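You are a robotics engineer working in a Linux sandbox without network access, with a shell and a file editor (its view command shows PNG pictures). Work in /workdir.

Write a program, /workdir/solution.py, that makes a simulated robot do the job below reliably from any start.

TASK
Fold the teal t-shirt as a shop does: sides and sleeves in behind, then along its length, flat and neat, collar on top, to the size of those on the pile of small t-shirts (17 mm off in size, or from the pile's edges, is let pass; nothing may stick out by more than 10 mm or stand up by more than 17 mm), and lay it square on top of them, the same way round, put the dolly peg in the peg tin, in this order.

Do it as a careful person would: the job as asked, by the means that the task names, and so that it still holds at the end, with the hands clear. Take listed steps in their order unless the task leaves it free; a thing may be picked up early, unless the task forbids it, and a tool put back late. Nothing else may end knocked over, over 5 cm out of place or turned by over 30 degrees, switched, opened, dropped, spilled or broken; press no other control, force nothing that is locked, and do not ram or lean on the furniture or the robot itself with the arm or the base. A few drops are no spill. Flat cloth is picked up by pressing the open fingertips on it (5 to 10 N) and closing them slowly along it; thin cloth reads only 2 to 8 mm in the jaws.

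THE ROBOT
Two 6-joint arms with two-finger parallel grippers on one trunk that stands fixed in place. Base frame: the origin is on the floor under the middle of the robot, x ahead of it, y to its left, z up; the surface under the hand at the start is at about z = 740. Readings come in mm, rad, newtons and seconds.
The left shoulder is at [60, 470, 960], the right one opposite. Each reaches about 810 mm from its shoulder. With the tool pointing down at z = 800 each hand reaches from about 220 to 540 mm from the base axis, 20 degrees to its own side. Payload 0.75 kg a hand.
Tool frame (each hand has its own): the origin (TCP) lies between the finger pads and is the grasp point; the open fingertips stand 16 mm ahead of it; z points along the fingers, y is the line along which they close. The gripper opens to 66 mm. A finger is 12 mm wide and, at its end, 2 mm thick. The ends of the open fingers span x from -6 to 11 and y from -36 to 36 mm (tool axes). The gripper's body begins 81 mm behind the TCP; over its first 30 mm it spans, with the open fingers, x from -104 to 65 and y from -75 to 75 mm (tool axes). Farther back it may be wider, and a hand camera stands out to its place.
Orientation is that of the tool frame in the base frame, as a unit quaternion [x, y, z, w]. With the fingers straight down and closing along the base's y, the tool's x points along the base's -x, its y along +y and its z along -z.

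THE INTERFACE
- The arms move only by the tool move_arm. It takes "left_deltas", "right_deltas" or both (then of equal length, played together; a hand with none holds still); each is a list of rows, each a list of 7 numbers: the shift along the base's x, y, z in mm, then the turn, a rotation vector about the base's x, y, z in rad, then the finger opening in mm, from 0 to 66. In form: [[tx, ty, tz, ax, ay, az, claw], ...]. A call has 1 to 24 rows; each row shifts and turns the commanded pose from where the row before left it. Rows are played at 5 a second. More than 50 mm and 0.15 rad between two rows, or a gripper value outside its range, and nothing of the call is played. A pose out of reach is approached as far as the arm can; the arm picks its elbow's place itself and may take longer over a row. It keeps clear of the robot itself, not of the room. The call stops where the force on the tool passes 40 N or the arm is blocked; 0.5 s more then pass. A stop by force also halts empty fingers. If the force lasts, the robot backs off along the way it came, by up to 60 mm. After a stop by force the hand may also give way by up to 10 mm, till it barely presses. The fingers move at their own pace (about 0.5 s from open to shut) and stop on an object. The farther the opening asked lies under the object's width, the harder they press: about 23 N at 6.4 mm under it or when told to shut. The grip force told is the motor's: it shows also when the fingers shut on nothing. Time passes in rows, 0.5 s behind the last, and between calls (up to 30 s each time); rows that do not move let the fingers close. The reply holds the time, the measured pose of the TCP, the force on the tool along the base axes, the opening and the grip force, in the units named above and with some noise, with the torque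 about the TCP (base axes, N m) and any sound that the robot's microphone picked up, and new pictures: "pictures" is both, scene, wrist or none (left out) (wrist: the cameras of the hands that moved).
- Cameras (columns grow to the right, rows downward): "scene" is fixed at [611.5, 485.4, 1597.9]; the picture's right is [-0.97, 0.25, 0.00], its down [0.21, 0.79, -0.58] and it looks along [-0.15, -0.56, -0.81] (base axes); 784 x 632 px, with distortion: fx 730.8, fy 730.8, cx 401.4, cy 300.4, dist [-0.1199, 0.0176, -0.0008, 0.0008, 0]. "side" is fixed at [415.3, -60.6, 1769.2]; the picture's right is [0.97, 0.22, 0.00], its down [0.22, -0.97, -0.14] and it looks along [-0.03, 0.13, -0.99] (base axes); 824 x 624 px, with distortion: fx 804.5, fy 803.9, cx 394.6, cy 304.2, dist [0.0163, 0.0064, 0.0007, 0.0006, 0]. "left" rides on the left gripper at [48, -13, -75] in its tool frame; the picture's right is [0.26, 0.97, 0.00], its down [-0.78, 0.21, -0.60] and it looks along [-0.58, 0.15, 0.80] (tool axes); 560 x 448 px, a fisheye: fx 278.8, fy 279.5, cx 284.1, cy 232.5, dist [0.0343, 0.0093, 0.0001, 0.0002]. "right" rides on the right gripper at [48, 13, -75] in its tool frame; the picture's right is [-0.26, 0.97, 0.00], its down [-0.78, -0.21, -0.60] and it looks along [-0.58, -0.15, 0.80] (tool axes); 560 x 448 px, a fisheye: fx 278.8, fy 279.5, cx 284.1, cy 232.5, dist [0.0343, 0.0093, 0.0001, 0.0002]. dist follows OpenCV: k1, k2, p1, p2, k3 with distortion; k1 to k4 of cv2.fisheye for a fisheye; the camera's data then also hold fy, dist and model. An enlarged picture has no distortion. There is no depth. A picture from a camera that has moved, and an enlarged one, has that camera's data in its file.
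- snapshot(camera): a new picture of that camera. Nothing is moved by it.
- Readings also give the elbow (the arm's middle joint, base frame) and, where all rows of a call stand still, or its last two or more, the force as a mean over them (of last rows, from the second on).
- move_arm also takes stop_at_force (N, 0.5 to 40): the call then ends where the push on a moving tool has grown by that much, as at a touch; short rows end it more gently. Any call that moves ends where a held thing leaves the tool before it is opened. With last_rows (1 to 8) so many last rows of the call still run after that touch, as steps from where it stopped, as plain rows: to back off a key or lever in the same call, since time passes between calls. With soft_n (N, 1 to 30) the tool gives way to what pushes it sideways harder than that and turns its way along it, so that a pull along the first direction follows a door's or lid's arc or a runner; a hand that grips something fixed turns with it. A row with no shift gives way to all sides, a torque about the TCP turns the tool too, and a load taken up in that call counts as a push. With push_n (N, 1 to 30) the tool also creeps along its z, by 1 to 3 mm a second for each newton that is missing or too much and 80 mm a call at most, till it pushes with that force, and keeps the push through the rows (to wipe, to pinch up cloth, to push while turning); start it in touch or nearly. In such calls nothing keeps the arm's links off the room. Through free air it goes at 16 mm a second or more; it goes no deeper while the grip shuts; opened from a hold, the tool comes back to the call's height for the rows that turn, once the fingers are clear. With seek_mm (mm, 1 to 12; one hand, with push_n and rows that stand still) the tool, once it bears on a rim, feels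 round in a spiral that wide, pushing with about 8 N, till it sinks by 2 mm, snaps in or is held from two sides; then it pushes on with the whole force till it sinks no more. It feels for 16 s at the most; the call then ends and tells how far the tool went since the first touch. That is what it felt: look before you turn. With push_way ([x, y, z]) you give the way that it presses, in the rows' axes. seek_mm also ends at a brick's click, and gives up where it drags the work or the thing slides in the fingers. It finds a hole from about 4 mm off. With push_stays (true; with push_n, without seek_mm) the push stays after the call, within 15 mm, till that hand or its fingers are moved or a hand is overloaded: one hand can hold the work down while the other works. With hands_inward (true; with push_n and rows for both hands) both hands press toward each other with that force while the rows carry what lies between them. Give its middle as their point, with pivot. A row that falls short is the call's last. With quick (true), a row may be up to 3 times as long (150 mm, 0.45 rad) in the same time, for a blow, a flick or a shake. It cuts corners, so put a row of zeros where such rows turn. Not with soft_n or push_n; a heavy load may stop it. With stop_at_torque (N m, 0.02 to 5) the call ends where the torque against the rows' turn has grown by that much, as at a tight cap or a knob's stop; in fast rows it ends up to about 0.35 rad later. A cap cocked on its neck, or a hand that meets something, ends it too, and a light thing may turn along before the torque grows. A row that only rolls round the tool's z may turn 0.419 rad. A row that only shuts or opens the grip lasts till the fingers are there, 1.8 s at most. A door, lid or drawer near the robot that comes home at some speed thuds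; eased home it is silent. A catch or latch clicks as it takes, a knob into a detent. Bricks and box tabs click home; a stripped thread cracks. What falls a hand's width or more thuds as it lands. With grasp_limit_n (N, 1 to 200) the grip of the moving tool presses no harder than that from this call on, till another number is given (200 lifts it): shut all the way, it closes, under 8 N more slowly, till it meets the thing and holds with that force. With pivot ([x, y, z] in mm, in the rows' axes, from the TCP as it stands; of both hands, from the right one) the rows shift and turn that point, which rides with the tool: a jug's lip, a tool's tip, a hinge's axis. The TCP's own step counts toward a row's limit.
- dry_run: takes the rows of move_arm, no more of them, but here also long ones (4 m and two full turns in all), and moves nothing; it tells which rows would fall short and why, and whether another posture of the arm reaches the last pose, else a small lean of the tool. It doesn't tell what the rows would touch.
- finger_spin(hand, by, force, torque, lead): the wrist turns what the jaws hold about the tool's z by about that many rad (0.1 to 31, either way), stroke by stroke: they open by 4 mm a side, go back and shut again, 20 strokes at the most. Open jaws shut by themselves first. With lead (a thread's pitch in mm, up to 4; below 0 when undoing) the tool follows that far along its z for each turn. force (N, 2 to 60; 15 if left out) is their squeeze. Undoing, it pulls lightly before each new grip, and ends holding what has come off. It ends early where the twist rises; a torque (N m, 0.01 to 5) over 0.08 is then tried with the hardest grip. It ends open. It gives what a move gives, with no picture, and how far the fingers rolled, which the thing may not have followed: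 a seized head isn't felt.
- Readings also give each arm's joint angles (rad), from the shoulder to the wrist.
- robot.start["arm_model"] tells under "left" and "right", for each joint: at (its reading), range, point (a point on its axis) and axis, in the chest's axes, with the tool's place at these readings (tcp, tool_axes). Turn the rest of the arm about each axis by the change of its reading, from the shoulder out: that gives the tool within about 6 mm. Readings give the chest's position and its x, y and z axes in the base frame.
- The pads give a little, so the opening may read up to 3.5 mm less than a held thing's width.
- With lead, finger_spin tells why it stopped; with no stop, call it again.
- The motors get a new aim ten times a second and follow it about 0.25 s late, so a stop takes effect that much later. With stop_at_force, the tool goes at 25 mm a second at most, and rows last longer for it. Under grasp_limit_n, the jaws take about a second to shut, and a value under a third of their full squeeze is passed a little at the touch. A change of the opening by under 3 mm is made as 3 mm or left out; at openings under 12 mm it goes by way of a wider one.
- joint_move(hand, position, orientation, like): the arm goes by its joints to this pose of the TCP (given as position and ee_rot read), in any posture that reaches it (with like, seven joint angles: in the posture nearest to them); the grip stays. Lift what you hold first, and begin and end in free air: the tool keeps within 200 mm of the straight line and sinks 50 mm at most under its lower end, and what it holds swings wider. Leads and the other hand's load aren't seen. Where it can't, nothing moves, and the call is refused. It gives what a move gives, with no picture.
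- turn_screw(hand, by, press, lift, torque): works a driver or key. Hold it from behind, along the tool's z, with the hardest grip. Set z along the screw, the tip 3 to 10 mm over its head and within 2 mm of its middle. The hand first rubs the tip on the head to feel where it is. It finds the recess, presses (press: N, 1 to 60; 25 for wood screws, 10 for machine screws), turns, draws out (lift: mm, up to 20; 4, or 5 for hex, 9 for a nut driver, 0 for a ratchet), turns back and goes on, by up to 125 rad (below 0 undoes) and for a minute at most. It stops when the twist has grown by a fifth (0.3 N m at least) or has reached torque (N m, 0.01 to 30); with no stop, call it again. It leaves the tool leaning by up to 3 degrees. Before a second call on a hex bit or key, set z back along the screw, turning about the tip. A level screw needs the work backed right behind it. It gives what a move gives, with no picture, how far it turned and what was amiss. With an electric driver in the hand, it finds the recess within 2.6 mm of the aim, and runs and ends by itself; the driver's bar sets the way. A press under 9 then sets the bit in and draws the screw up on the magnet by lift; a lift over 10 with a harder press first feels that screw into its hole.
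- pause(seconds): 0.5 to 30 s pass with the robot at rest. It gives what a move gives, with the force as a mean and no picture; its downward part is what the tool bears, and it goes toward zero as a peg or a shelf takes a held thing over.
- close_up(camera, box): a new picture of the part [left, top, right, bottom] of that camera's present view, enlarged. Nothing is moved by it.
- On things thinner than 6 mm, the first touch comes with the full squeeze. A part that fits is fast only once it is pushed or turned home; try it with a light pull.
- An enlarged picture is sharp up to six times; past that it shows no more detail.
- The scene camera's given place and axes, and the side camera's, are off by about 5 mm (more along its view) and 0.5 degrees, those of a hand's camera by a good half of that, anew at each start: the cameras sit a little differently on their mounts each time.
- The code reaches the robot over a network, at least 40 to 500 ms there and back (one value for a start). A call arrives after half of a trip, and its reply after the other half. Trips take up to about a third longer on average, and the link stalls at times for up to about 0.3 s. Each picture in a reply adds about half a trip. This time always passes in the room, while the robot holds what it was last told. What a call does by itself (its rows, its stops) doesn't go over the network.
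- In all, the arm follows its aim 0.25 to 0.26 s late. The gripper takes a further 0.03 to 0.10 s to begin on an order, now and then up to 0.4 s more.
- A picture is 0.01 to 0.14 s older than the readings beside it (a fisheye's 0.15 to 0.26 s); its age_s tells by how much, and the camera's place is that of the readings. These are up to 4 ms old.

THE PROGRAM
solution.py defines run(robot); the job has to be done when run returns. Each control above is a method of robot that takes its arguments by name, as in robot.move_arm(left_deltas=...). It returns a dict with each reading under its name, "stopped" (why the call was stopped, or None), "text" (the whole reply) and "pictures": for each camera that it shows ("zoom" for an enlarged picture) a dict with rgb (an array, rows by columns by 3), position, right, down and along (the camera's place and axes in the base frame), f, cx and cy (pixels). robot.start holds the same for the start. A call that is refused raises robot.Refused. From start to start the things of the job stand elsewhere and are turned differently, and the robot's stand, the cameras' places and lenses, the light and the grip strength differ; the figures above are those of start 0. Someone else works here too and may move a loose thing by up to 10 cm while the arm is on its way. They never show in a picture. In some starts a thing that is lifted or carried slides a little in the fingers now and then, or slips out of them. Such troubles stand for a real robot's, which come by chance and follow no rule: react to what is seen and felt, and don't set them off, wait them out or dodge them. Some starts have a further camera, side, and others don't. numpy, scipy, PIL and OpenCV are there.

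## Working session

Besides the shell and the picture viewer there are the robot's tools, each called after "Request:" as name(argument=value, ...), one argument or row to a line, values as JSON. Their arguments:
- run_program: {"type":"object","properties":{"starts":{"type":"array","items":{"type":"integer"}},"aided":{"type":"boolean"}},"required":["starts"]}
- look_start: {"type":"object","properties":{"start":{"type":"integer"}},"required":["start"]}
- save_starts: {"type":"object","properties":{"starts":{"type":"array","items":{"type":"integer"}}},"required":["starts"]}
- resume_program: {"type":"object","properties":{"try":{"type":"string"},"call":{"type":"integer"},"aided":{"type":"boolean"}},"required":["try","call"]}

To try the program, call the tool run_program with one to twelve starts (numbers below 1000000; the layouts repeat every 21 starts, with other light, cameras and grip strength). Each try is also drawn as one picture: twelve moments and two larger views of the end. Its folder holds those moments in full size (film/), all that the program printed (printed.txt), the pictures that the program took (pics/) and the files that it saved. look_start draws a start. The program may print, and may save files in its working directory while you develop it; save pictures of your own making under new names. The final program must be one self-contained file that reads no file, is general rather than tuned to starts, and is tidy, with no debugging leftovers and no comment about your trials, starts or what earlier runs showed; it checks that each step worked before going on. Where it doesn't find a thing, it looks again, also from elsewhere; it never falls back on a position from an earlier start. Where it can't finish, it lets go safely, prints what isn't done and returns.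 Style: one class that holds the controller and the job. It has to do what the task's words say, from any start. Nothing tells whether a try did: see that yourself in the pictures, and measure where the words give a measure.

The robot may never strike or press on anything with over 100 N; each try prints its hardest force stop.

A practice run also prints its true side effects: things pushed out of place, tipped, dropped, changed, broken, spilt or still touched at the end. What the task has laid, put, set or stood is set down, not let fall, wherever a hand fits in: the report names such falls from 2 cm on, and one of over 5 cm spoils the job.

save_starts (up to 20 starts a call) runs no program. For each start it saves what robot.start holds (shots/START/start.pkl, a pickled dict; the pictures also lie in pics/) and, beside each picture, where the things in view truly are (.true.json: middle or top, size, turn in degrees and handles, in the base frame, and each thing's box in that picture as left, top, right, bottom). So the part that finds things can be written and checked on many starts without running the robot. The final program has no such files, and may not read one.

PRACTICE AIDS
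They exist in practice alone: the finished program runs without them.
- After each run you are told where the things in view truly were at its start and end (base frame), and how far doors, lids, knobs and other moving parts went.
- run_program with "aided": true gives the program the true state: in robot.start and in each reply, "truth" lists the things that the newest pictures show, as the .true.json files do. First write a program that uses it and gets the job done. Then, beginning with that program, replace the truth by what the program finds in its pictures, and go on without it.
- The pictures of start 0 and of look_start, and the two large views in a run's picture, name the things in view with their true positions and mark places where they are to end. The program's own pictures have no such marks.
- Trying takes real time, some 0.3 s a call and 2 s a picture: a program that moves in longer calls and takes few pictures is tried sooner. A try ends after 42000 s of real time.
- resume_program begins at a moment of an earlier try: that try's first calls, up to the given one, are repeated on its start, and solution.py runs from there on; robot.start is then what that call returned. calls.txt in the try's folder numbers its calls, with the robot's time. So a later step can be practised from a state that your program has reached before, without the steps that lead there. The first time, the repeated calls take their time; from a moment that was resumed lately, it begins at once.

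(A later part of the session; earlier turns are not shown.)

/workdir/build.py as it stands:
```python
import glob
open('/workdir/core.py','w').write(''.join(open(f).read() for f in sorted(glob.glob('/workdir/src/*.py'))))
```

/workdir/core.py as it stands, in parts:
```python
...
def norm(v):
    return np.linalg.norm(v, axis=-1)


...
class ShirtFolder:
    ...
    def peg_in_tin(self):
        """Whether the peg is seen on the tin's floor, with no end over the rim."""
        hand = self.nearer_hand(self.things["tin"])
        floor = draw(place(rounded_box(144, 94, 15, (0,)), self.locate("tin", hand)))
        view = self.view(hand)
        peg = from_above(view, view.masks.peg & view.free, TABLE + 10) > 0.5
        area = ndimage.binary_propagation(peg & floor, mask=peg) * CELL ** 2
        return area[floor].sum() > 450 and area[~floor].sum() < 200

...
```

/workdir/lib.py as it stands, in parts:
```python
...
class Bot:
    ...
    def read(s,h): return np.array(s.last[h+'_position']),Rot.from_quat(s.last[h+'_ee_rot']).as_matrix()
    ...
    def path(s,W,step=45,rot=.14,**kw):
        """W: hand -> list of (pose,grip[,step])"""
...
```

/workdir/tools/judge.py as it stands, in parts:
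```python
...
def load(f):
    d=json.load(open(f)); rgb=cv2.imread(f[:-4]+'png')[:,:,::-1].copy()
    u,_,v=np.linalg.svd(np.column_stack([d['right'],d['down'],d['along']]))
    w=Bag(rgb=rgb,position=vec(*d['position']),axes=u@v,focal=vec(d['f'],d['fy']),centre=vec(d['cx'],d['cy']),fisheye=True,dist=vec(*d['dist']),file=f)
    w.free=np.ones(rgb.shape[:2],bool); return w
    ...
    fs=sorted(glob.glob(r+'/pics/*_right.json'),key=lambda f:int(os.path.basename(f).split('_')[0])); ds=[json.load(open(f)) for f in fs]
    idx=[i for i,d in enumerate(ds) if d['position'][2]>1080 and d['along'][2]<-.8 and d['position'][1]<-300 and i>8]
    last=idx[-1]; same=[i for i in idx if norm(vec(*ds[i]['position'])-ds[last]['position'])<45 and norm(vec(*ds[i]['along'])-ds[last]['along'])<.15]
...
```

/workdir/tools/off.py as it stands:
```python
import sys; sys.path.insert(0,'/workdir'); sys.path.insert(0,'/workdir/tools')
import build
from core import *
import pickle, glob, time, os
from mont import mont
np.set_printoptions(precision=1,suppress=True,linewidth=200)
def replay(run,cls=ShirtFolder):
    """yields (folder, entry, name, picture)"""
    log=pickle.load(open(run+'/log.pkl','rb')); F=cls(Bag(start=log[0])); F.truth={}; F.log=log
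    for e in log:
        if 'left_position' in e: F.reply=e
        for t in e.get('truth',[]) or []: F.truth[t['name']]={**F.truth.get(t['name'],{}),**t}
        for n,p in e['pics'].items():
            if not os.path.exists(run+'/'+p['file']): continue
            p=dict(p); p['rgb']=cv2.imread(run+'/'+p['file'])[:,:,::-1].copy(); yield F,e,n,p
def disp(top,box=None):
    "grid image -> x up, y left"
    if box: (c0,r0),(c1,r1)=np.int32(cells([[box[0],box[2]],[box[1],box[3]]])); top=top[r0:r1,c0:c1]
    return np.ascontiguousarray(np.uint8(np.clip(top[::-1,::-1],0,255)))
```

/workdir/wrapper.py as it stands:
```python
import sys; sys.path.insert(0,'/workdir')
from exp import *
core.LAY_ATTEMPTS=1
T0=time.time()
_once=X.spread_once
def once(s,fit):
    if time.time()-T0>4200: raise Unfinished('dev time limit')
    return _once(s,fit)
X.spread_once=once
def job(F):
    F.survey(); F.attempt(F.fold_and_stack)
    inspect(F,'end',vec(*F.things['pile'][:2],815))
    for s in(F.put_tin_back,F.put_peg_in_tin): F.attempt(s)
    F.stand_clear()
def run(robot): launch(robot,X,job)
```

```bash
cd /workdir; sed -i 's/area\[~floor\].sum() < 200/area[~floor].sum() < 120/' src/d_things.py; python build.py; cp wrapper.py solution.py; PYTHONPATH=$PYTHONPATH:/workdir:/workdir/tools python tools/dry.py 2>&1 | grep -v JOINT | cut -c1-170; cp core.py solution.py; cp -r src src_old59; python -c "import solution"; wc -l solution.py; awk 'length>130' solution.py; grep -n "open(\|import" solution.py
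```

```text
Still running in the background as job /tmp/bash_jobs.1000/f3a174ae5c61 (pid 9975).
```

```bash
cat /tmp/bash_jobs.1000/f3a174ae5c61/stdout /tmp/bash_jobs.1000/f3a174ae5c61/stderr
```

```text
0 25s lay@51 lay@83 side@104 side@120 hem@154 slide@169 stack slant 0.0 [-0.2 -0.2 -0.4 -0.9 -1.2 -1.2 -1.2] -1.25@208 end 362
1 38s drag@51 lay@83 lay@114 side@136 side@152 hem@176 slide@192 stack slant 0.0 [-0.2 -0.2 -0.4 -0.9 -1.2 -1.2 -1.2] -1.25@234 end 401
2 38s drag@48 lay@80 lay@111 side@133 side@149 hem@173 slide@189 stack slant 0.0 [-0.2 -0.2 -0.4 -0.9 -1.2 -1.2 -1.2] -1.25@231 end 401
3 52s drag@51 lay@83 lay@115 side@136 side@152 hem@186 slide@201 stack slant 0.0 [-0.3 -0.4 -0.4 -0.9 -1.2 -1.2 -1.2] -1.25@240 end 418
4 22s lay@64 lay@95 side@117 side@132 hem@157 slide@173 stack slant 0.0 [-0.2 -0.2 -0.4 -0.9 -1.2 -1.2 -1.2] -1.25@214 end 376
5 24s lay@53 lay@84 side@106 side@121 hem@146 slide@162 stack slant 0.0 [-0.2 -0.3 -0.4 -0.9 -1.2 -1.2 -1.2] -1.25@203 end 366
6 24s lay@49 lay@81 side@102 side@118 hem@142 slide@158 stack slant 0.2 [-0.2 -0.2 -0.4 -0.9 -1.2 -1.1 -1.1] -1.01@199 end 357
7 36s lay@58 lay@89 side@110 side@126 hem@151 slide@167 stack slant 0.0 [-0.2 -0.2 -0.4 -0.9 -1.2 -1.2 -1.2] -1.25@208 end 375
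8 22s lay@50 lay@82 side@103 side@119 hem@153 slide@168 stack slant 0.0 [-0.2 -0.3 -0.4 -0.9 -1.2 -1.2 -1.2] -1.25@208 end 371
9 51s drag@43 lay@77 lay@108 side@130 side@145 hem@170 slide@186 stack slant 0.2 [-0.2 -0.2 -0.4 -0.9 -1.2 -1.2 -1.2] -0.89@227 end 395
10 23s lay@56 lay@87 side@108 side@124 hem@149 slide@165 stack slant 0.0 [-0.2 -0.2 -0.4 -0.9 -1.2 -1.2 -1.2] -1.25@206 end 370
11 49s lay@55 lay@87 side@108 side@124 hem@148 slide@164 stack slant 0.0 [-0.2 -0.2 -0.4 -0.9 -1.2 -1.2 -1.2] -1.25@206 end 369
12 27s lay@52 lay@84 side@105 side@121 hem@146 slide@162 stack slant 0.0 [-0.2 -0.2 -0.4 -0.9 -1.2 -1.2 -1.2] -1.25@202 end 364
13 27s drag@59 lay@82 lay@113 side@142 side@158 hem@194 slide@209 stack slant 0.7 [-0.5 -0.7 -0.6 -0.9 -1.2 -1.2 -1.2] -1.25@247 end 413
14 40s drag@51 lay@83 lay@115 side@136 side@152 hem@176 slide@192 stack slant 0.0 [-0.2 -0.2 -0.4 -0.9 -1.2 -1.2 -1.2] -1.25@233 end 398
15 21s lay@56 lay@88 side@109 side@125 hem@150 slide@166 stack slant 0.0 [-0.2 -0.2 -0.4 -0.9 -1.2 -1.2 -1.2] -1.25@206 end 373
16 45s drag@53 lay@84 lay@116 side@137 side@153 hem@177 slide@193 stack slant 0.0 [-0.2 -0.2 -0.4 -0.9 -1.2 -1.2 -1.2] -1.25@235 end 405
17 25s drag@45 lay@75 lay@107 side@128 side@144 hem@180 slide@194 stack slant 0.0 [-0.4 -0.6 -0.5 -0.9 -1.2 -1.2 -1.2] -1.25@234 end 396
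18 22s lay@60 lay@91 side@113 side@128 hem@153 slide@169 stack slant 0.0 [-0.2 -0.2 -0.4 -0.9 -1.2 -1.2 -1.2] -1.25@210 end 386
19 19s lay@56 lay@87 side@108 side@124 hem@148 slide@165 stack slant 0.0 [-0.2 -0.2 -0.4 -0.9 -1.2 -1.2 -1.2] -1.25@205 end 364
20 28s lay@54 lay@86 side@107 side@123 hem@147 slide@163 stack slant 0.0 [-0.2 -0.2 -0.4 -0.9 -1.2 -1.2 -1.2] -1.25@206 end 389
1654 solution.py
7:import re
8:from contextlib import suppress
9:from itertools import islice, permutations, product
10:from types import SimpleNamespace as Bag
12:import cv2
13:import numpy as np
14:from scipy import ndimage
15:from scipy.optimize import least_squares
16:from scipy.spatial.transform import Rotation
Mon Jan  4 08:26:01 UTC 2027
```

Request:
run_program(
  starts=[512,513,514,515,516,517,518,519,520,521,522,523],
)

```text
start 512: the program ran to its end; ended at 726 s after 288 calls; force stops 0; side effects: none; picture: runs/059_start512/film.png
truly, at the start (base frame, mm): teal t-shirt middle [554.0, -114.0, 766.0], its own corners (two of the hem, then the upper outer ends) [[572.0, -119.0, 741.0], [533.0, -65.0, 741.0], [508.0, -31.0, 745.0], [626.0, -182.0, 741.0]], the middle of its top edge [543.0, 0.0, 741.0], 24% lying open; dolly peg middle [349.0, 39.0, 747.0], turned -44.0 degrees; peg tin top [552.0, 132.0, 744.0], turned -80.0 degrees; peg tin middle [552.0, 132.0, 765.0], turned -80.0 degrees
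truly, at the end (base frame, mm): teal t-shirt middle [538.0, -676.0, 815.0], its own corners (two of the hem, then the upper outer ends) [[624.0, -672.0, 804.0], [590.0, -715.0, 811.0], [568.0, -638.0, 803.0], [586.0, -651.0, 820.0]], the middle of its top edge [653.0, -683.0, 804.0], 27% lying open; dolly peg middle [545.0, 134.0, 751.0], turned -79.0 degrees; peg tin top [546.0, 134.0, 744.0], turned -80.0 degrees; folded orange t-shirt middle [550.0, -675.0, 792.0], turned -96.0 degrees

start 513: the program ran to its end; ended at 1234 s after 521 calls; force stops 0; side effects: none; picture: runs/059_start513/film.png
truly, at the start (base frame, mm): teal t-shirt middle [474.0, -227.0, 766.0], its own corners (two of the hem, then the upper outer ends) [[488.0, -239.0, 741.0], [477.0, -173.0, 741.0], [470.0, -132.0, 745.0], [509.0, -319.0, 741.0]], the middle of its top edge [515.0, -120.0, 741.0], 24% lying open; dolly peg middle [406.0, 149.0, 747.0], turned -144.0 degrees; peg tin top [558.0, 56.0, 744.0], turned -56.0 degrees; peg tin middle [558.0, 56.0, 765.0], turned -56.0 degrees
truly, at the end (base frame, mm): teal t-shirt middle [513.0, -640.0, 815.0], its own corners (two of the hem, then the upper outer ends) [[586.0, -676.0, 805.0], [583.0, -693.0, 813.0], [570.0, -610.0, 803.0], [577.0, -636.0, 824.0]], the middle of its top edge [604.0, -709.0, 806.0], 26% lying open; dolly peg middle [560.0, 51.0, 751.0], turned -85.0 degrees; peg tin top [551.0, 56.0, 744.0], turned -69.0 degrees; folded orange t-shirt middle [517.0, -644.0, 792.0], turned -115.0 degrees; folded grey t-shirt middle [523.0, -647.0, 771.0], turned -114.0 degrees; folded yellow t-shirt middle [519.0, -638.0, 750.0], turned -117.0 degrees

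start 514: the program ran to its end; ended at 614 s after 247 calls; force stops 0; side effects: none; picture: runs/059_start514/film.png
truly, at the start (base frame, mm): teal t-shirt middle [408.0, -205.0, 766.0], its own corners (two of the hem, then the upper outer ends) [[425.0, -212.0, 741.0], [396.0, -153.0, 741.0], [376.0, -115.0, 745.0], [469.0, -283.0, 741.0]], the middle of its top edge [416.0, -90.0, 741.0], 24% lying open; dolly peg middle [353.0, 100.0, 747.0], turned 126.0 degrees; peg tin top [545.0, 59.0, 744.0], turned -64.0 degrees; peg tin middle [545.0, 59.0, 765.0], turned -64.0 degrees
truly, at the end (base frame, mm): teal t-shirt middle [374.0, -625.0, 815.0], its own corners (two of the hem, then the upper outer ends) [[441.0, -573.0, 805.0], [467.0, -634.0, 806.0], [389.0, -594.0, 805.0], [403.0, -637.0, 813.0]], the middle of its top edge [473.0, -567.0, 806.0], 27% lying open; dolly peg middle [543.0, 60.0, 751.0], turned 101.0 degrees; peg tin top [542.0, 61.0, 744.0], turned -64.0 degrees; folded orange t-shirt middle [382.0, -620.0, 792.0], turned -67.0 degrees; folded grey t-shirt middle [392.0, -622.0, 771.0], turned -65.0 degrees; folded yellow t-shirt middle [385.0, -618.0, 750.0], turned -68.0 degrees

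start 515: the program ran to its end; ended at 1524 s after 565 calls; force stops 0; side effects: none; picture: runs/059_start515/film.png
truly, at the start (base frame, mm): teal t-shirt middle [509.0, -184.0, 766.0], its own corners (two of the hem, then the upper outer ends) [[527.0, -191.0, 741.0], [493.0, -133.0, 741.0], [471.0, -97.0, 745.0], [575.0, -258.0, 741.0]], the middle of its top edge [508.0, -69.0, 741.0], 24% lying open; dolly peg middle [326.0, 35.0, 747.0], turned 125.0 degrees; peg tin top [488.0, 86.0, 744.0], turned -108.0 degrees; peg tin middle [488.0, 86.0, 765.0], turned -108.0 degrees
truly, at the end (base frame, mm): teal t-shirt middle [488.0, -654.0, 813.0], its own corners (two of the hem, then the upper outer ends) [[578.0, -646.0, 810.0], [531.0, -664.0, 808.0], [487.0, -612.0, 803.0], [532.0, -609.0, 819.0]], the middle of its top edge [611.0, -653.0, 802.0], 29% lying open; dolly peg middle [480.0, 83.0, 751.0], turned 71.0 degrees; peg tin top [484.0, 84.0, 744.0], turned -109.0 degrees; folded orange t-shirt middle [495.0, -660.0, 792.0], turned -92.0 degrees; folded grey t-shirt middle [503.0, -663.0, 771.0], turned -90.0 degrees; folded yellow t-shirt middle [496.0, -662.0, 750.0], turned -91.0 degrees

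start 516: the program ran to its end; ended at 585 s after 242 calls; force stops 0; side effects: none; picture: runs/059_start516/film.png
truly, at the start (base frame, mm): teal t-shirt middle [408.0, -40.0, 766.0], its own corners (two of the hem, then the upper outer ends) [[427.0, -41.0, 741.0], [379.0, 5.0, 741.0], [348.0, 33.0, 745.0], [492.0, -92.0, 741.0]], the middle of its top edge [376.0, 71.0, 741.0], 24% lying open; dolly peg middle [336.0, 236.0, 747.0], turned 1.0 degrees; peg tin top [575.0, 234.0, 744.0], turned -88.0 degrees; peg tin middle [575.0, 234.0, 765.0], turned -88.0 degrees
truly, at the end (base frame, mm): teal t-shirt middle [513.0, -559.0, 814.0], its own corners (two of the hem, then the upper outer ends) [[587.0, -530.0, 809.0], [553.0, -552.0, 811.0], [551.0, -497.0, 804.0], [536.0, -565.0, 825.0]], the middle of its top edge [623.0, -523.0, 804.0], 27% lying open; dolly peg middle [571.0, 232.0, 751.0], turned -88.0 degrees; peg tin top [573.0, 233.0, 744.0], turned -88.0 degrees; folded orange t-shirt middle [520.0, -560.0, 792.0], turned -72.0 degrees; folded grey t-shirt middle [531.0, -559.0, 771.0], turned -71.0 degrees; folded yellow t-shirt middle [523.0, -553.0, 750.0], turned -74.0 degrees

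start 517: the program ran to its end; ended at 612 s after 253 calls; force stops 0; side effects: none; picture: runs/059_start517/film.png
truly, at the start (base frame, mm): teal t-shirt middle [513.0, 48.0, 766.0], its own corners (two of the hem, then the upper outer ends) [[530.0, 58.0, 741.0], [464.0, 67.0, 741.0], [422.0, 72.0, 745.0], [612.0, 54.0, 741.0]], the middle of its top edge [423.0, 119.0, 741.0], 24% lying open; dolly peg middle [243.0, 97.0, 747.0], turned -139.0 degrees; peg tin top [290.0, 256.0, 744.0], turned -64.0 degrees; peg tin middle [290.0, 256.0, 765.0], turned -64.0 degrees
truly, at the end (base frame, mm): teal t-shirt middle [731.0, -242.0, 815.0], its own corners (two of the hem, then the upper outer ends) [[754.0, -165.0, 806.0], [795.0, -219.0, 811.0], [739.0, -170.0, 803.0], [779.0, -240.0, 814.0]], the middle of its top edge [817.0, -206.0, 824.0], 25% lying open; dolly peg middle [288.0, 258.0, 751.0], turned 116.0 degrees; peg tin top [289.0, 256.0, 744.0], turned -64.0 degrees; peg tin middle [289.0, 256.0, 765.0], turned -64.0 degrees

start 518: the program ran to its end; ended at 620 s after 241 calls; force stops 2, the hardest at 40 N; side effects: none; picture: runs/059_start518/film.png
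truly, at the start (base frame, mm): teal t-shirt middle [496.0, -243.0, 766.0], its own corners (two of the hem, then the upper outer ends) [[512.0, -253.0, 741.0], [491.0, -190.0, 741.0], [477.0, -150.0, 745.0], [545.0, -329.0, 741.0]], the middle of its top edge [519.0, -131.0, 741.0], 24% lying open; dolly peg middle [291.0, -88.0, 747.0], turned 136.0 degrees; peg tin top [467.0, 5.0, 744.0], turned -85.0 degrees; peg tin middle [467.0, 5.0, 765.0], turned -85.0 degrees; folded orange t-shirt middle [434.0, -634.0, 792.0], turned -84.0 degrees; folded grey t-shirt middle [447.0, -630.0, 771.0], turned -83.0 degrees; folded yellow t-shirt middle [440.0, -627.0, 750.0], turned -85.0 degrees
truly, at the end (base frame, mm): teal t-shirt middle [425.0, -631.0, 814.0], its own corners (two of the hem, then the upper outer ends) [[508.0, -596.0, 809.0], [495.0, -631.0, 808.0], [471.0, -560.0, 805.0], [427.0, -646.0, 820.0]], the middle of its top edge [539.0, -630.0, 806.0], 25% lying open; dolly peg middle [459.0, -3.0, 751.0], turned -93.0 degrees; peg tin top [460.0, -1.0, 744.0], turned -95.0 degrees; folded orange t-shirt middle [435.0, -635.0, 792.0], turned -84.0 degrees; folded grey t-shirt middle [447.0, -630.0, 771.0], turned -83.0 degrees; folded yellow t-shirt middle [440.0, -627.0, 750.0], turned -85.0 degrees

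start 519: the program ran to its end; ended at 569 s after 228 calls; force stops 0; side effects: none; picture: runs/059_start519/film.png
truly, at the start (base frame, mm): teal t-shirt middle [408.0, -176.0, 766.0], its own corners (two of the hem, then the upper outer ends) [[425.0, -183.0, 741.0], [396.0, -124.0, 741.0], [376.0, -86.0, 745.0], [469.0, -254.0, 741.0]], the middle of its top edge [416.0, -61.0, 741.0], 24% lying open; dolly peg middle [274.0, 101.0, 747.0], turned 9.0 degrees; peg tin top [558.0, 151.0, 744.0], turned -59.0 degrees; peg tin middle [558.0, 151.0, 765.0], turned -59.0 degrees
truly, at the end (base frame, mm): teal t-shirt middle [449.0, -590.0, 814.0], its own corners (two of the hem, then the upper outer ends) [[521.0, -519.0, 807.0], [553.0, -618.0, 804.0], [493.0, -546.0, 803.0], [449.0, -541.0, 814.0]], the middle of its top edge [554.0, -550.0, 804.0], 27% lying open; dolly peg middle [560.0, 153.0, 751.0], turned 122.0 degrees; peg tin top [558.0, 153.0, 744.0], turned -59.0 degrees; folded orange t-shirt middle [460.0, -582.0, 792.0], turned -75.0 degrees; folded grey t-shirt middle [471.0, -581.0, 771.0], turned -74.0 degrees; folded yellow t-shirt middle [464.0, -580.0, 750.0], turned -74.0 degrees

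start 520: the program ran to its end; ended at 576 s after 246 calls; force stops 0; side effects: none; picture: runs/059_start520/film.png
truly, at the start (base frame, mm): teal t-shirt middle [486.0, -258.0, 766.0], its own corners (two of the hem, then the upper outer ends) [[501.0, -269.0, 741.0], [486.0, -204.0, 741.0], [477.0, -163.0, 745.0], [525.0, -349.0, 741.0]], the middle of its top edge [522.0, -149.0, 741.0], 24% lying open; dolly peg middle [326.0, -75.0, 747.0], turned 19.0 degrees; peg tin top [547.0, 18.0, 744.0], turned -79.0 degrees; peg tin middle [547.0, 18.0, 765.0], turned -79.0 degrees
truly, at the end (base frame, mm): teal t-shirt middle [427.0, -750.0, 812.0], its own corners (two of the hem, then the upper outer ends) [[496.0, -694.0, 809.0], [521.0, -780.0, 809.0], [469.0, -704.0, 803.0], [446.0, -753.0, 811.0]], the middle of its top edge [540.0, -711.0, 805.0], 30% lying open; dolly peg middle [549.0, 21.0, 751.0], turned 83.0 degrees; peg tin top [547.0, 24.0, 744.0], turned -82.0 degrees; folded orange t-shirt middle [432.0, -745.0, 792.0], turned -74.0 degrees; folded grey t-shirt middle [443.0, -744.0, 771.0], turned -73.0 degrees

start 521: the program ran to its end; ended at 708 s after 321 calls; force stops 0; side effects: none; picture: runs/059_start521/film.png
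truly, at the start (base frame, mm): teal t-shirt middle [543.0, -212.0, 766.0], its own corners (two of the hem, then the upper outer ends) [[561.0, -217.0, 741.0], [521.0, -164.0, 741.0], [495.0, -130.0, 745.0], [617.0, -278.0, 741.0]], the middle of its top edge [529.0, -98.0, 741.0], 24% lying open; dolly peg middle [365.0, 105.0, 747.0], turned -67.0 degrees; peg tin top [549.0, 50.0, 744.0], turned -90.0 degrees; peg tin middle [549.0, 50.0, 765.0], turned -90.0 degrees
truly, at the end (base frame, mm): teal t-shirt middle [600.0, -597.0, 815.0], its own corners (two of the hem, then the upper outer ends) [[678.0, -540.0, 806.0], [674.0, -604.0, 812.0], [615.0, -550.0, 803.0], [602.0, -528.0, 821.0]], the middle of its top edge [701.0, -549.0, 804.0], 28% lying open; dolly peg middle [556.0, 46.0, 751.0], turned -91.0 degrees; peg tin top [551.0, 48.0, 744.0], turned -91.0 degrees; folded orange t-shirt middle [606.0, -594.0, 792.0], turned -66.0 degrees

start 522: the program ran to its end; ended at 610 s after 267 calls; force stops 0; side effects: none; picture: runs/059_start522/film.png
truly, at the start (base frame, mm): teal t-shirt middle [455.0, -186.0, 766.0], its own corners (two of the hem, then the upper outer ends) [[472.0, -193.0, 741.0], [440.0, -135.0, 741.0], [420.0, -98.0, 745.0], [518.0, -263.0, 741.0]], the middle of its top edge [459.0, -72.0, 741.0], 24% lying open; dolly peg middle [294.0, 42.0, 747.0], turned 158.0 degrees; peg tin top [430.0, 151.0, 744.0], turned -86.0 degrees; peg tin middle [430.0, 151.0, 765.0], turned -86.0 degrees; folded orange t-shirt middle [358.0, -630.0, 792.0], turned -71.0 degrees; folded grey t-shirt middle [369.0, -629.0, 771.0], turned -70.0 degrees
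truly, at the end (base frame, mm): teal t-shirt middle [353.0, -627.0, 814.0], its own corners (two of the hem, then the upper outer ends) [[422.0, -582.0, 804.0], [425.0, -610.0, 808.0], [389.0, -559.0, 805.0], [361.0, -578.0, 821.0]], the middle of its top edge [459.0, -587.0, 804.0], 27% lying open; dolly peg middle [447.0, 158.0, 751.0], turned 98.0 degrees; peg tin top [447.0, 155.0, 744.0], turned -84.0 degrees; folded orange t-shirt middle [358.0, -630.0, 792.0], turned -71.0 degrees; folded grey t-shirt middle [369.0, -629.0, 771.0], turned -70.0 degrees; folded yellow t-shirt middle [361.0, -624.0, 750.0], turned -72.0 degrees

start 523: the program ran to its end; ended at 469 s after 217 calls; force stops 0; side effects: none; picture: runs/059_start523/film.png
truly, at the start (base frame, mm): teal t-shirt middle [435.0, -159.0, 766.0], its own corners (two of the hem, then the upper outer ends) [[449.0, -172.0, 741.0], [440.0, -106.0, 741.0], [433.0, -64.0, 745.0], [468.0, -252.0, 741.0]], the middle of its top edge [479.0, -52.0, 741.0], 24% lying open; dolly peg middle [321.0, 69.0, 747.0], turned 31.0 degrees; peg tin top [503.0, 176.0, 744.0], turned -86.0 degrees; peg tin middle [503.0, 176.0, 765.0], turned -86.0 degrees
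truly, at the end (base frame, mm): teal t-shirt middle [539.0, -501.0, 813.0], its own corners (two of the hem, then the upper outer ends) [[621.0, -462.0, 811.0], [628.0, -523.0, 808.0], [603.0, -456.0, 804.0], [570.0, -466.0, 820.0]], the middle of its top edge [650.0, -475.0, 806.0], 28% lying open; dolly peg middle [503.0, 176.0, 751.0], turned 94.0 degrees; peg tin top [504.0, 176.0, 744.0], turned -86.0 degrees; folded orange t-shirt middle [545.0, -495.0, 792.0], turned -83.0 degrees; folded grey t-shirt middle [557.0, -492.0, 771.0], turned -81.0 degrees; folded yellow t-shirt middle [550.0, -491.0, 750.0], turned -82.0 degrees
```

```bash
cd /workdir; cat runs/059_*/printed.txt; rm -f j59.png; for r in runs/059_*; do ls $r/pics | wc -l; done | xargs; sed -i "s/d\['position'\]\[2\]>1080 and d\['along'\]\[2\]<-.8 and d\['position'\]\[1\]<-300/d['position'][2]>1080 and d['along'][2]<-.8 and d['position'][1]<-270/" tools/judge.py; PYTHONPATH=$PYTHONPATH:/workdir:/workdir/tools python tools/judge.py j59.png runs/059_*
```

```text
214 354 176 364 174 180 178 164 180 238 188 164
runs/059_start512 lays 1 pile [223. 184.] shirt [236. 197.] over(back,right,collar,left) [6. 7. 6. 6.]
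runs/059_start513 lays 2 pile [216. 176.] shirt [221. 182.] over(back,right,collar,left) [-2.  2.  7.  4.]
runs/059_start514 lays 1 pile [218. 179.] shirt [227. 193.] over(back,right,collar,left) [2. 8. 8. 6.]
runs/059_start515 lays 2 pile [215. 175.] shirt [237. 193.] over(back,right,collar,left) [ 7.  6. 16. 11.]
runs/059_start516 lays 1 pile [214. 178.] shirt [232. 184.] over(back,right,collar,left) [ 4.  1. 13.  5.]Traceback (most recent call last):
  File "/workdir/tools/judge.py", line 13, in <module>
    last=idx[-1]; same=[i for i in idx if norm(vec(*ds[i]['position'])-ds[last]['position'])<45 and norm(vec(*ds[i]['along'])-ds[last]['along'])<.15]
         ~~~^^^^
IndexError: list index out of range
```

View /workdir/j59.png

```text
The path /workdir/j59.png does not exist. Please provide a valid path.
```

```bash
cd /workdir; python - <<'E'
s=open('tools/judge.py').read()
a=s.index("    idx=[i for"); b=s.index("    last=idx")
s=s[:a]+"""    pile=pickle.load(open('/workdir/layouts.pkl','rb'))[int(r.split('start')[1])%21].things['pile']
    def hit(d): p,a=vec(*d['position']),vec(*d['along']); return (p+a*(802-p[2])/a[2])[:2]
    idx=[i for i,d in enumerate(ds) if d['position'][2]>1080 and d['along'][2]<-.7 and norm(hit(d)-pile[:2])<150 and i>8]
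"""+s[b:]
open('tools/judge.py','w').write(s)
E
PYTHONPATH=$PYTHONPATH:/workdir:/workdir/tools python tools/judge.py j59.png runs/059_*
```

```text
Traceback (most recent call last):
  File "/workdir/tools/judge.py", line 22, in <module>
    P=unplace(outline(m),at); c=cloth_map([V],PILE_TOP+12); L=unplace(c.outline,at)
                                                                      ^^^^^^^^^
AttributeError: 'NoneType' object has no attribute 'outline'
```

View /workdir/j59.png

```text
The path /workdir/j59.png does not exist. Please provide a valid path.
```

```bash
cd /workdir; python - <<'E'
import json,glob,os,numpy as np
for r in ('512','517'):
    fs=sorted(glob.glob(f'runs/059_start{r}/pics/*_right.json'),key=lambda f:int(os.path.basename(f).split('_')[0]))
    for f in fs[-14:]:
        d=json.load(open(f)); print(f[-16:],np.round(d['position']),np.round(d['along'],2))
E
```

```text
s/230_right.json [ 477. -543. 1204.] [ 0.25 -0.73 -0.63]
s/232_right.json [ 407. -601. 1234.] [ 0.63 -0.47 -0.62]
s/234_right.json [ 367. -699. 1224.] [ 0.81 -0.03 -0.59]
s/237_right.json [ 462. -517. 1224.] [ 0.27 -0.76 -0.59]
s/239_right.json [ 547. -683. 1200.] [-0.38  0.09 -0.92]
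s/253_right.json [ 544. -684. 1200.] [-0.38  0.09 -0.92]
s/260_right.json [ 545. -682. 1202.] [-0.38  0.09 -0.92]
s/265_right.json [ 543. -684. 1202.] [-0.38  0.09 -0.92]
s/269_right.json [ 545. -684. 1198.] [-0.38  0.09 -0.92]
s/274_right.json [ 544. -685. 1203.] [-0.38  0.09 -0.92]
s/278_right.json [ 546. -684. 1198.] [-0.38  0.1  -0.92]
s/283_right.json [ 545. -684. 1198.] [-0.38  0.09 -0.92]
s/287_right.json [ 546. -683. 1199.] [-0.38  0.09 -0.92]
s/301_right.json [ 546. -684. 1199.] [-0.38  0.09 -0.92]
s/171_right.json [ 430. -190. 1256.] [ 0.34 -0.37 -0.87]
s/180_right.json [362. -34. 841.] [-0.51  0.77 -0.38]
s/189_right.json [ 428. -193. 1253.] [ 0.34 -0.37 -0.86]
s/194_right.json [482. -76. 833.] [ 0.05  0.95 -0.32]
s/203_right.json [ 431. -191. 1251.] [ 0.33 -0.37 -0.87]
s/207_right.json [ 516. -301. 1157.] [ 0.89  0.09 -0.45]
s/209_right.json [ 554. -455. 1117.] [ 0.68  0.63 -0.38]
s/212_right.json [ 659. -257. 1110.] [-0.09 -0.19 -0.98]
s/228_right.json [ 662. -261. 1110.] [-0.09 -0.19 -0.98]
s/235_right.json [ 660. -255. 1112.] [-0.08 -0.19 -0.98]
s/240_right.json [ 665. -260. 1109.] [-0.09 -0.19 -0.98]
s/244_right.json [ 663. -256. 1110.] [-0.08 -0.2  -0.98]
s/249_right.json [ 662. -259. 1114.] [-0.09 -0.19 -0.98]
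s/263_right.json [ 662. -257. 1110.] [-0.09 -0.19 -0.98]
```

```bash
cd /workdir; sed -i "s/d\['along'\]\[2\]<-.7 and norm(hit(d)-pile\[:2\])<150/d['along'][2]<-.88 and d['along'][0]<0.1 and norm(vec(*d['position'][:2])-pile[:2])<190/" tools/judge.py; PYTHONPATH=$PYTHONPATH:/workdir:/workdir/tools python tools/judge.py j59.png runs/059_*
```

```text
runs/059_start512 lays 1 pile [223. 184.] shirt [236. 197.] over(back,right,collar,left) [6. 7. 6. 6.]
runs/059_start513 lays 2 pile [216. 176.] shirt [221. 182.] over(back,right,collar,left) [-2.  2.  7.  4.]
runs/059_start514 lays 1 pile [218. 179.] shirt [227. 193.] over(back,right,collar,left) [2. 8. 8. 6.]
runs/059_start515 lays 2 pile [215. 175.] shirt [237. 193.] over(back,right,collar,left) [ 7.  6. 16. 11.]
runs/059_start516 lays 1 pile [214. 178.] shirt [232. 184.] over(back,right,collar,left) [ 4.  1. 13.  5.]
runs/059_start517 lays 1 pile [218. 181.] shirt [219. 200.] over(back,right,collar,left) [-1.  8.  3. 11.]
runs/059_start518 lays 1 pile [215. 176.] shirt [231. 178.] over(back,right,collar,left) [ 8.  2.  8. -0.]
runs/059_start519 lays 1 pile [218. 179.] shirt [227. 202.] over(back,right,collar,left) [ 5. 15.  4.  8.]
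runs/059_start520 lays 1 pile [217. 177.] shirt [233. 201.] over(back,right,collar,left) [ 3. 13. 13. 11.]
runs/059_start521 lays 1 pile [217. 177.] shirt [222. 188.] over(back,right,collar,left) [-2.  7.  8.  4.]
runs/059_start522 lays 1 pile [215. 177.] shirt [229. 179.] over(back,right,collar,left) [ 1.  2. 13.  1.]
runs/059_start523 lays 1 pile [217. 177.] shirt [229. 194.] over(back,right,collar,left) [ 4. 13.  9.  4.]
```

View /workdir/j59.png

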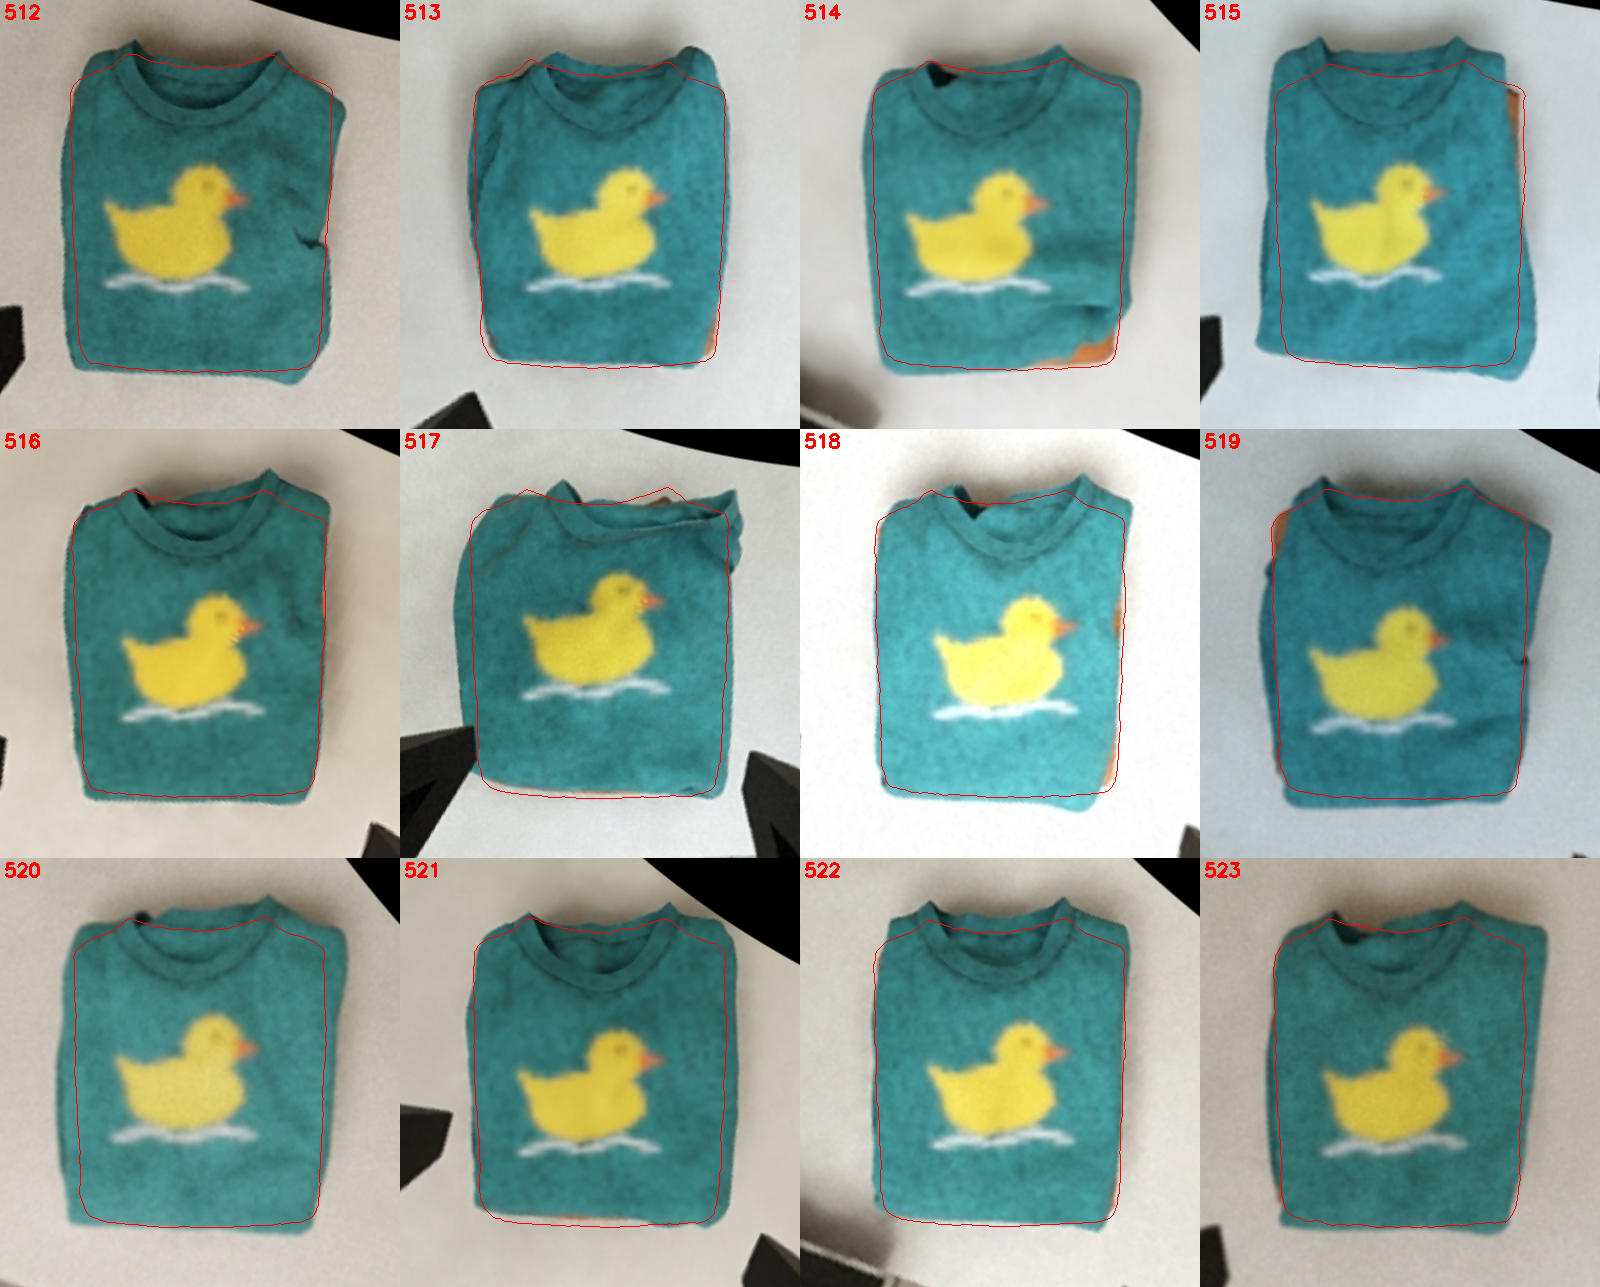

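```bash
cd /workdir; cat tools/seq.py; ls runs/059_start517/pics/*.png | xargs -n1 basename | tr '\n' ' '; echo; head -5 runs/059_start518/calls.txt; grep -n -i "stop" runs/059_start518/calls.txt | cut -c1-250
```

```text
"""top views (uncalibrated) of the right hand's overview pictures of unaided runs"""
from off import *
import json
ims=[]
for r in sys.argv[4:]:
    fs=sorted(glob.glob(r+'/pics/*_right.json'),key=lambda f:int(os.path.basename(f).split('_')[0]))
    for f in fs[8:]:
        d=json.load(open(f))
        if d['position'][2]<1080: continue
        rgb=cv2.imread(f[:-4]+'png'); u,_,v=np.linalg.svd(np.column_stack([d['right'],d['down'],d['along']]))
        w=Bag(position=vec(*d['position']),axes=u@v,focal=vec(d['f'],d['fy']),centre=vec(d['cx'],d['cy']),fisheye=True,dist=vec(*d['dist']))
        pile=d['position'][1]<-330
        if pile and d['along'][2]>-.8 or not pile and d['position'][2]<1190: continue
        c,s=(w.position[:2],190) if pile else (vec(500,-30),330)
        g=c+np.stack(np.meshgrid(np.linspace(s,-s,240),np.linspace(s,-s,240),indexing='ij'),-1)
        im=np.uint8(from_above(w,rgb,810 if pile else 745,g)); cv2.putText(im,r.split('start')[1]+':'+os.path.basename(f)[:3],(3,14),0,.5,(0,0,255),1); ims.append(im)
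cv2.imwrite(sys.argv[1],mont(ims,int(sys.argv[2]),int(sys.argv[3])))
000_left.png 000_right.png 000_scene.png 000_side.png 002_scene.png 003_side.png 005_left.png 006_right.png 009_left.png 010_right.png 014_left.png 015_right.png 019_left.png 021_left.png 023_left.png 026_right.png 029_right.png 031_right.png 034_right.png 036_right.png 039_left.png 048_left.png 051_left.png 053_right.png 062_left.png 065_left.png 073_left.png 076_left.png 077_right.png 078_scene.png 079_side.png 081_left.png 090_left.png 091_right.png 092_scene.png 093_side.png 095_left.png 096_right.png 112_left.png 113_right.png 114_scene.png 115_side.png 119_left.png 120_right.png 138_left.png 139_right.png 140_scene.png 141_side.png 143_left.png 150_left.png 157_left.png 158_right.png 159_scene.png 160_side.png 162_right.png 163_left.png 170_left.png 171_right.png 172_scene.png 173_side.png 179_left.png 180_right.png 188_left.png 189_right.png 190_scene.png 191_side.png 193_left.png 194_right.png 202_left.png 203_right.png 204_scene.png 205_side.png 207_right.png 209_right.png 212_right.png 228_right.png 235_right.png 240_right.png 244_right.png 249_right.png 263_right.png 265_left.png 267_left.png 269_left.png 277_left.png 279_left.png 280_left.png 282_left.png 289_left.png 290_left.png 
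1 3.1 s move_arm
2 3.4 s snapshot
3 3.8 s snapshot
4 8.0 s move_arm
5 8.4 s snapshot
```

```bash
cd /workdir; rm -f s517.png s513.png; python - <<'E'
import cv2,numpy as np
d='runs/059_start517/pics/'
n=['093_side','115_side','141_side','160_side','173_side','191_side','205_side','228_right','235_right','240_right','249_right','263_right']
im=[]
for k in n:
    a=cv2.imread(d+k+'.png')
    if 'side' in k:
        h=cv2.cvtColor(a,cv2.COLOR_BGR2HSV); m=(h[...,0]>78)&(h[...,0]<105)&(h[...,1]>90); y,x=np.median(np.argwhere(m),0).astype(int)
        a=cv2.getRectSubPix(a,(440,440),(float(x),float(y)))
    else: a=a[60:400,110:450]
    a=cv2.resize(a,(440,440)); cv2.putText(a,k,(5,20),0,0.7,(0,0,255),2); im.append(a)
cv2.imwrite('s517.png',np.vstack([np.hstack(im[i:i+4]) for i in (0,4,8)]))
E
PYTHONPATH=$PYTHONPATH:/workdir:/workdir/tools python tools/seq.py s513.png 10 200 runs/059_start513 runs/059_start515
```

```text
(no output)
```

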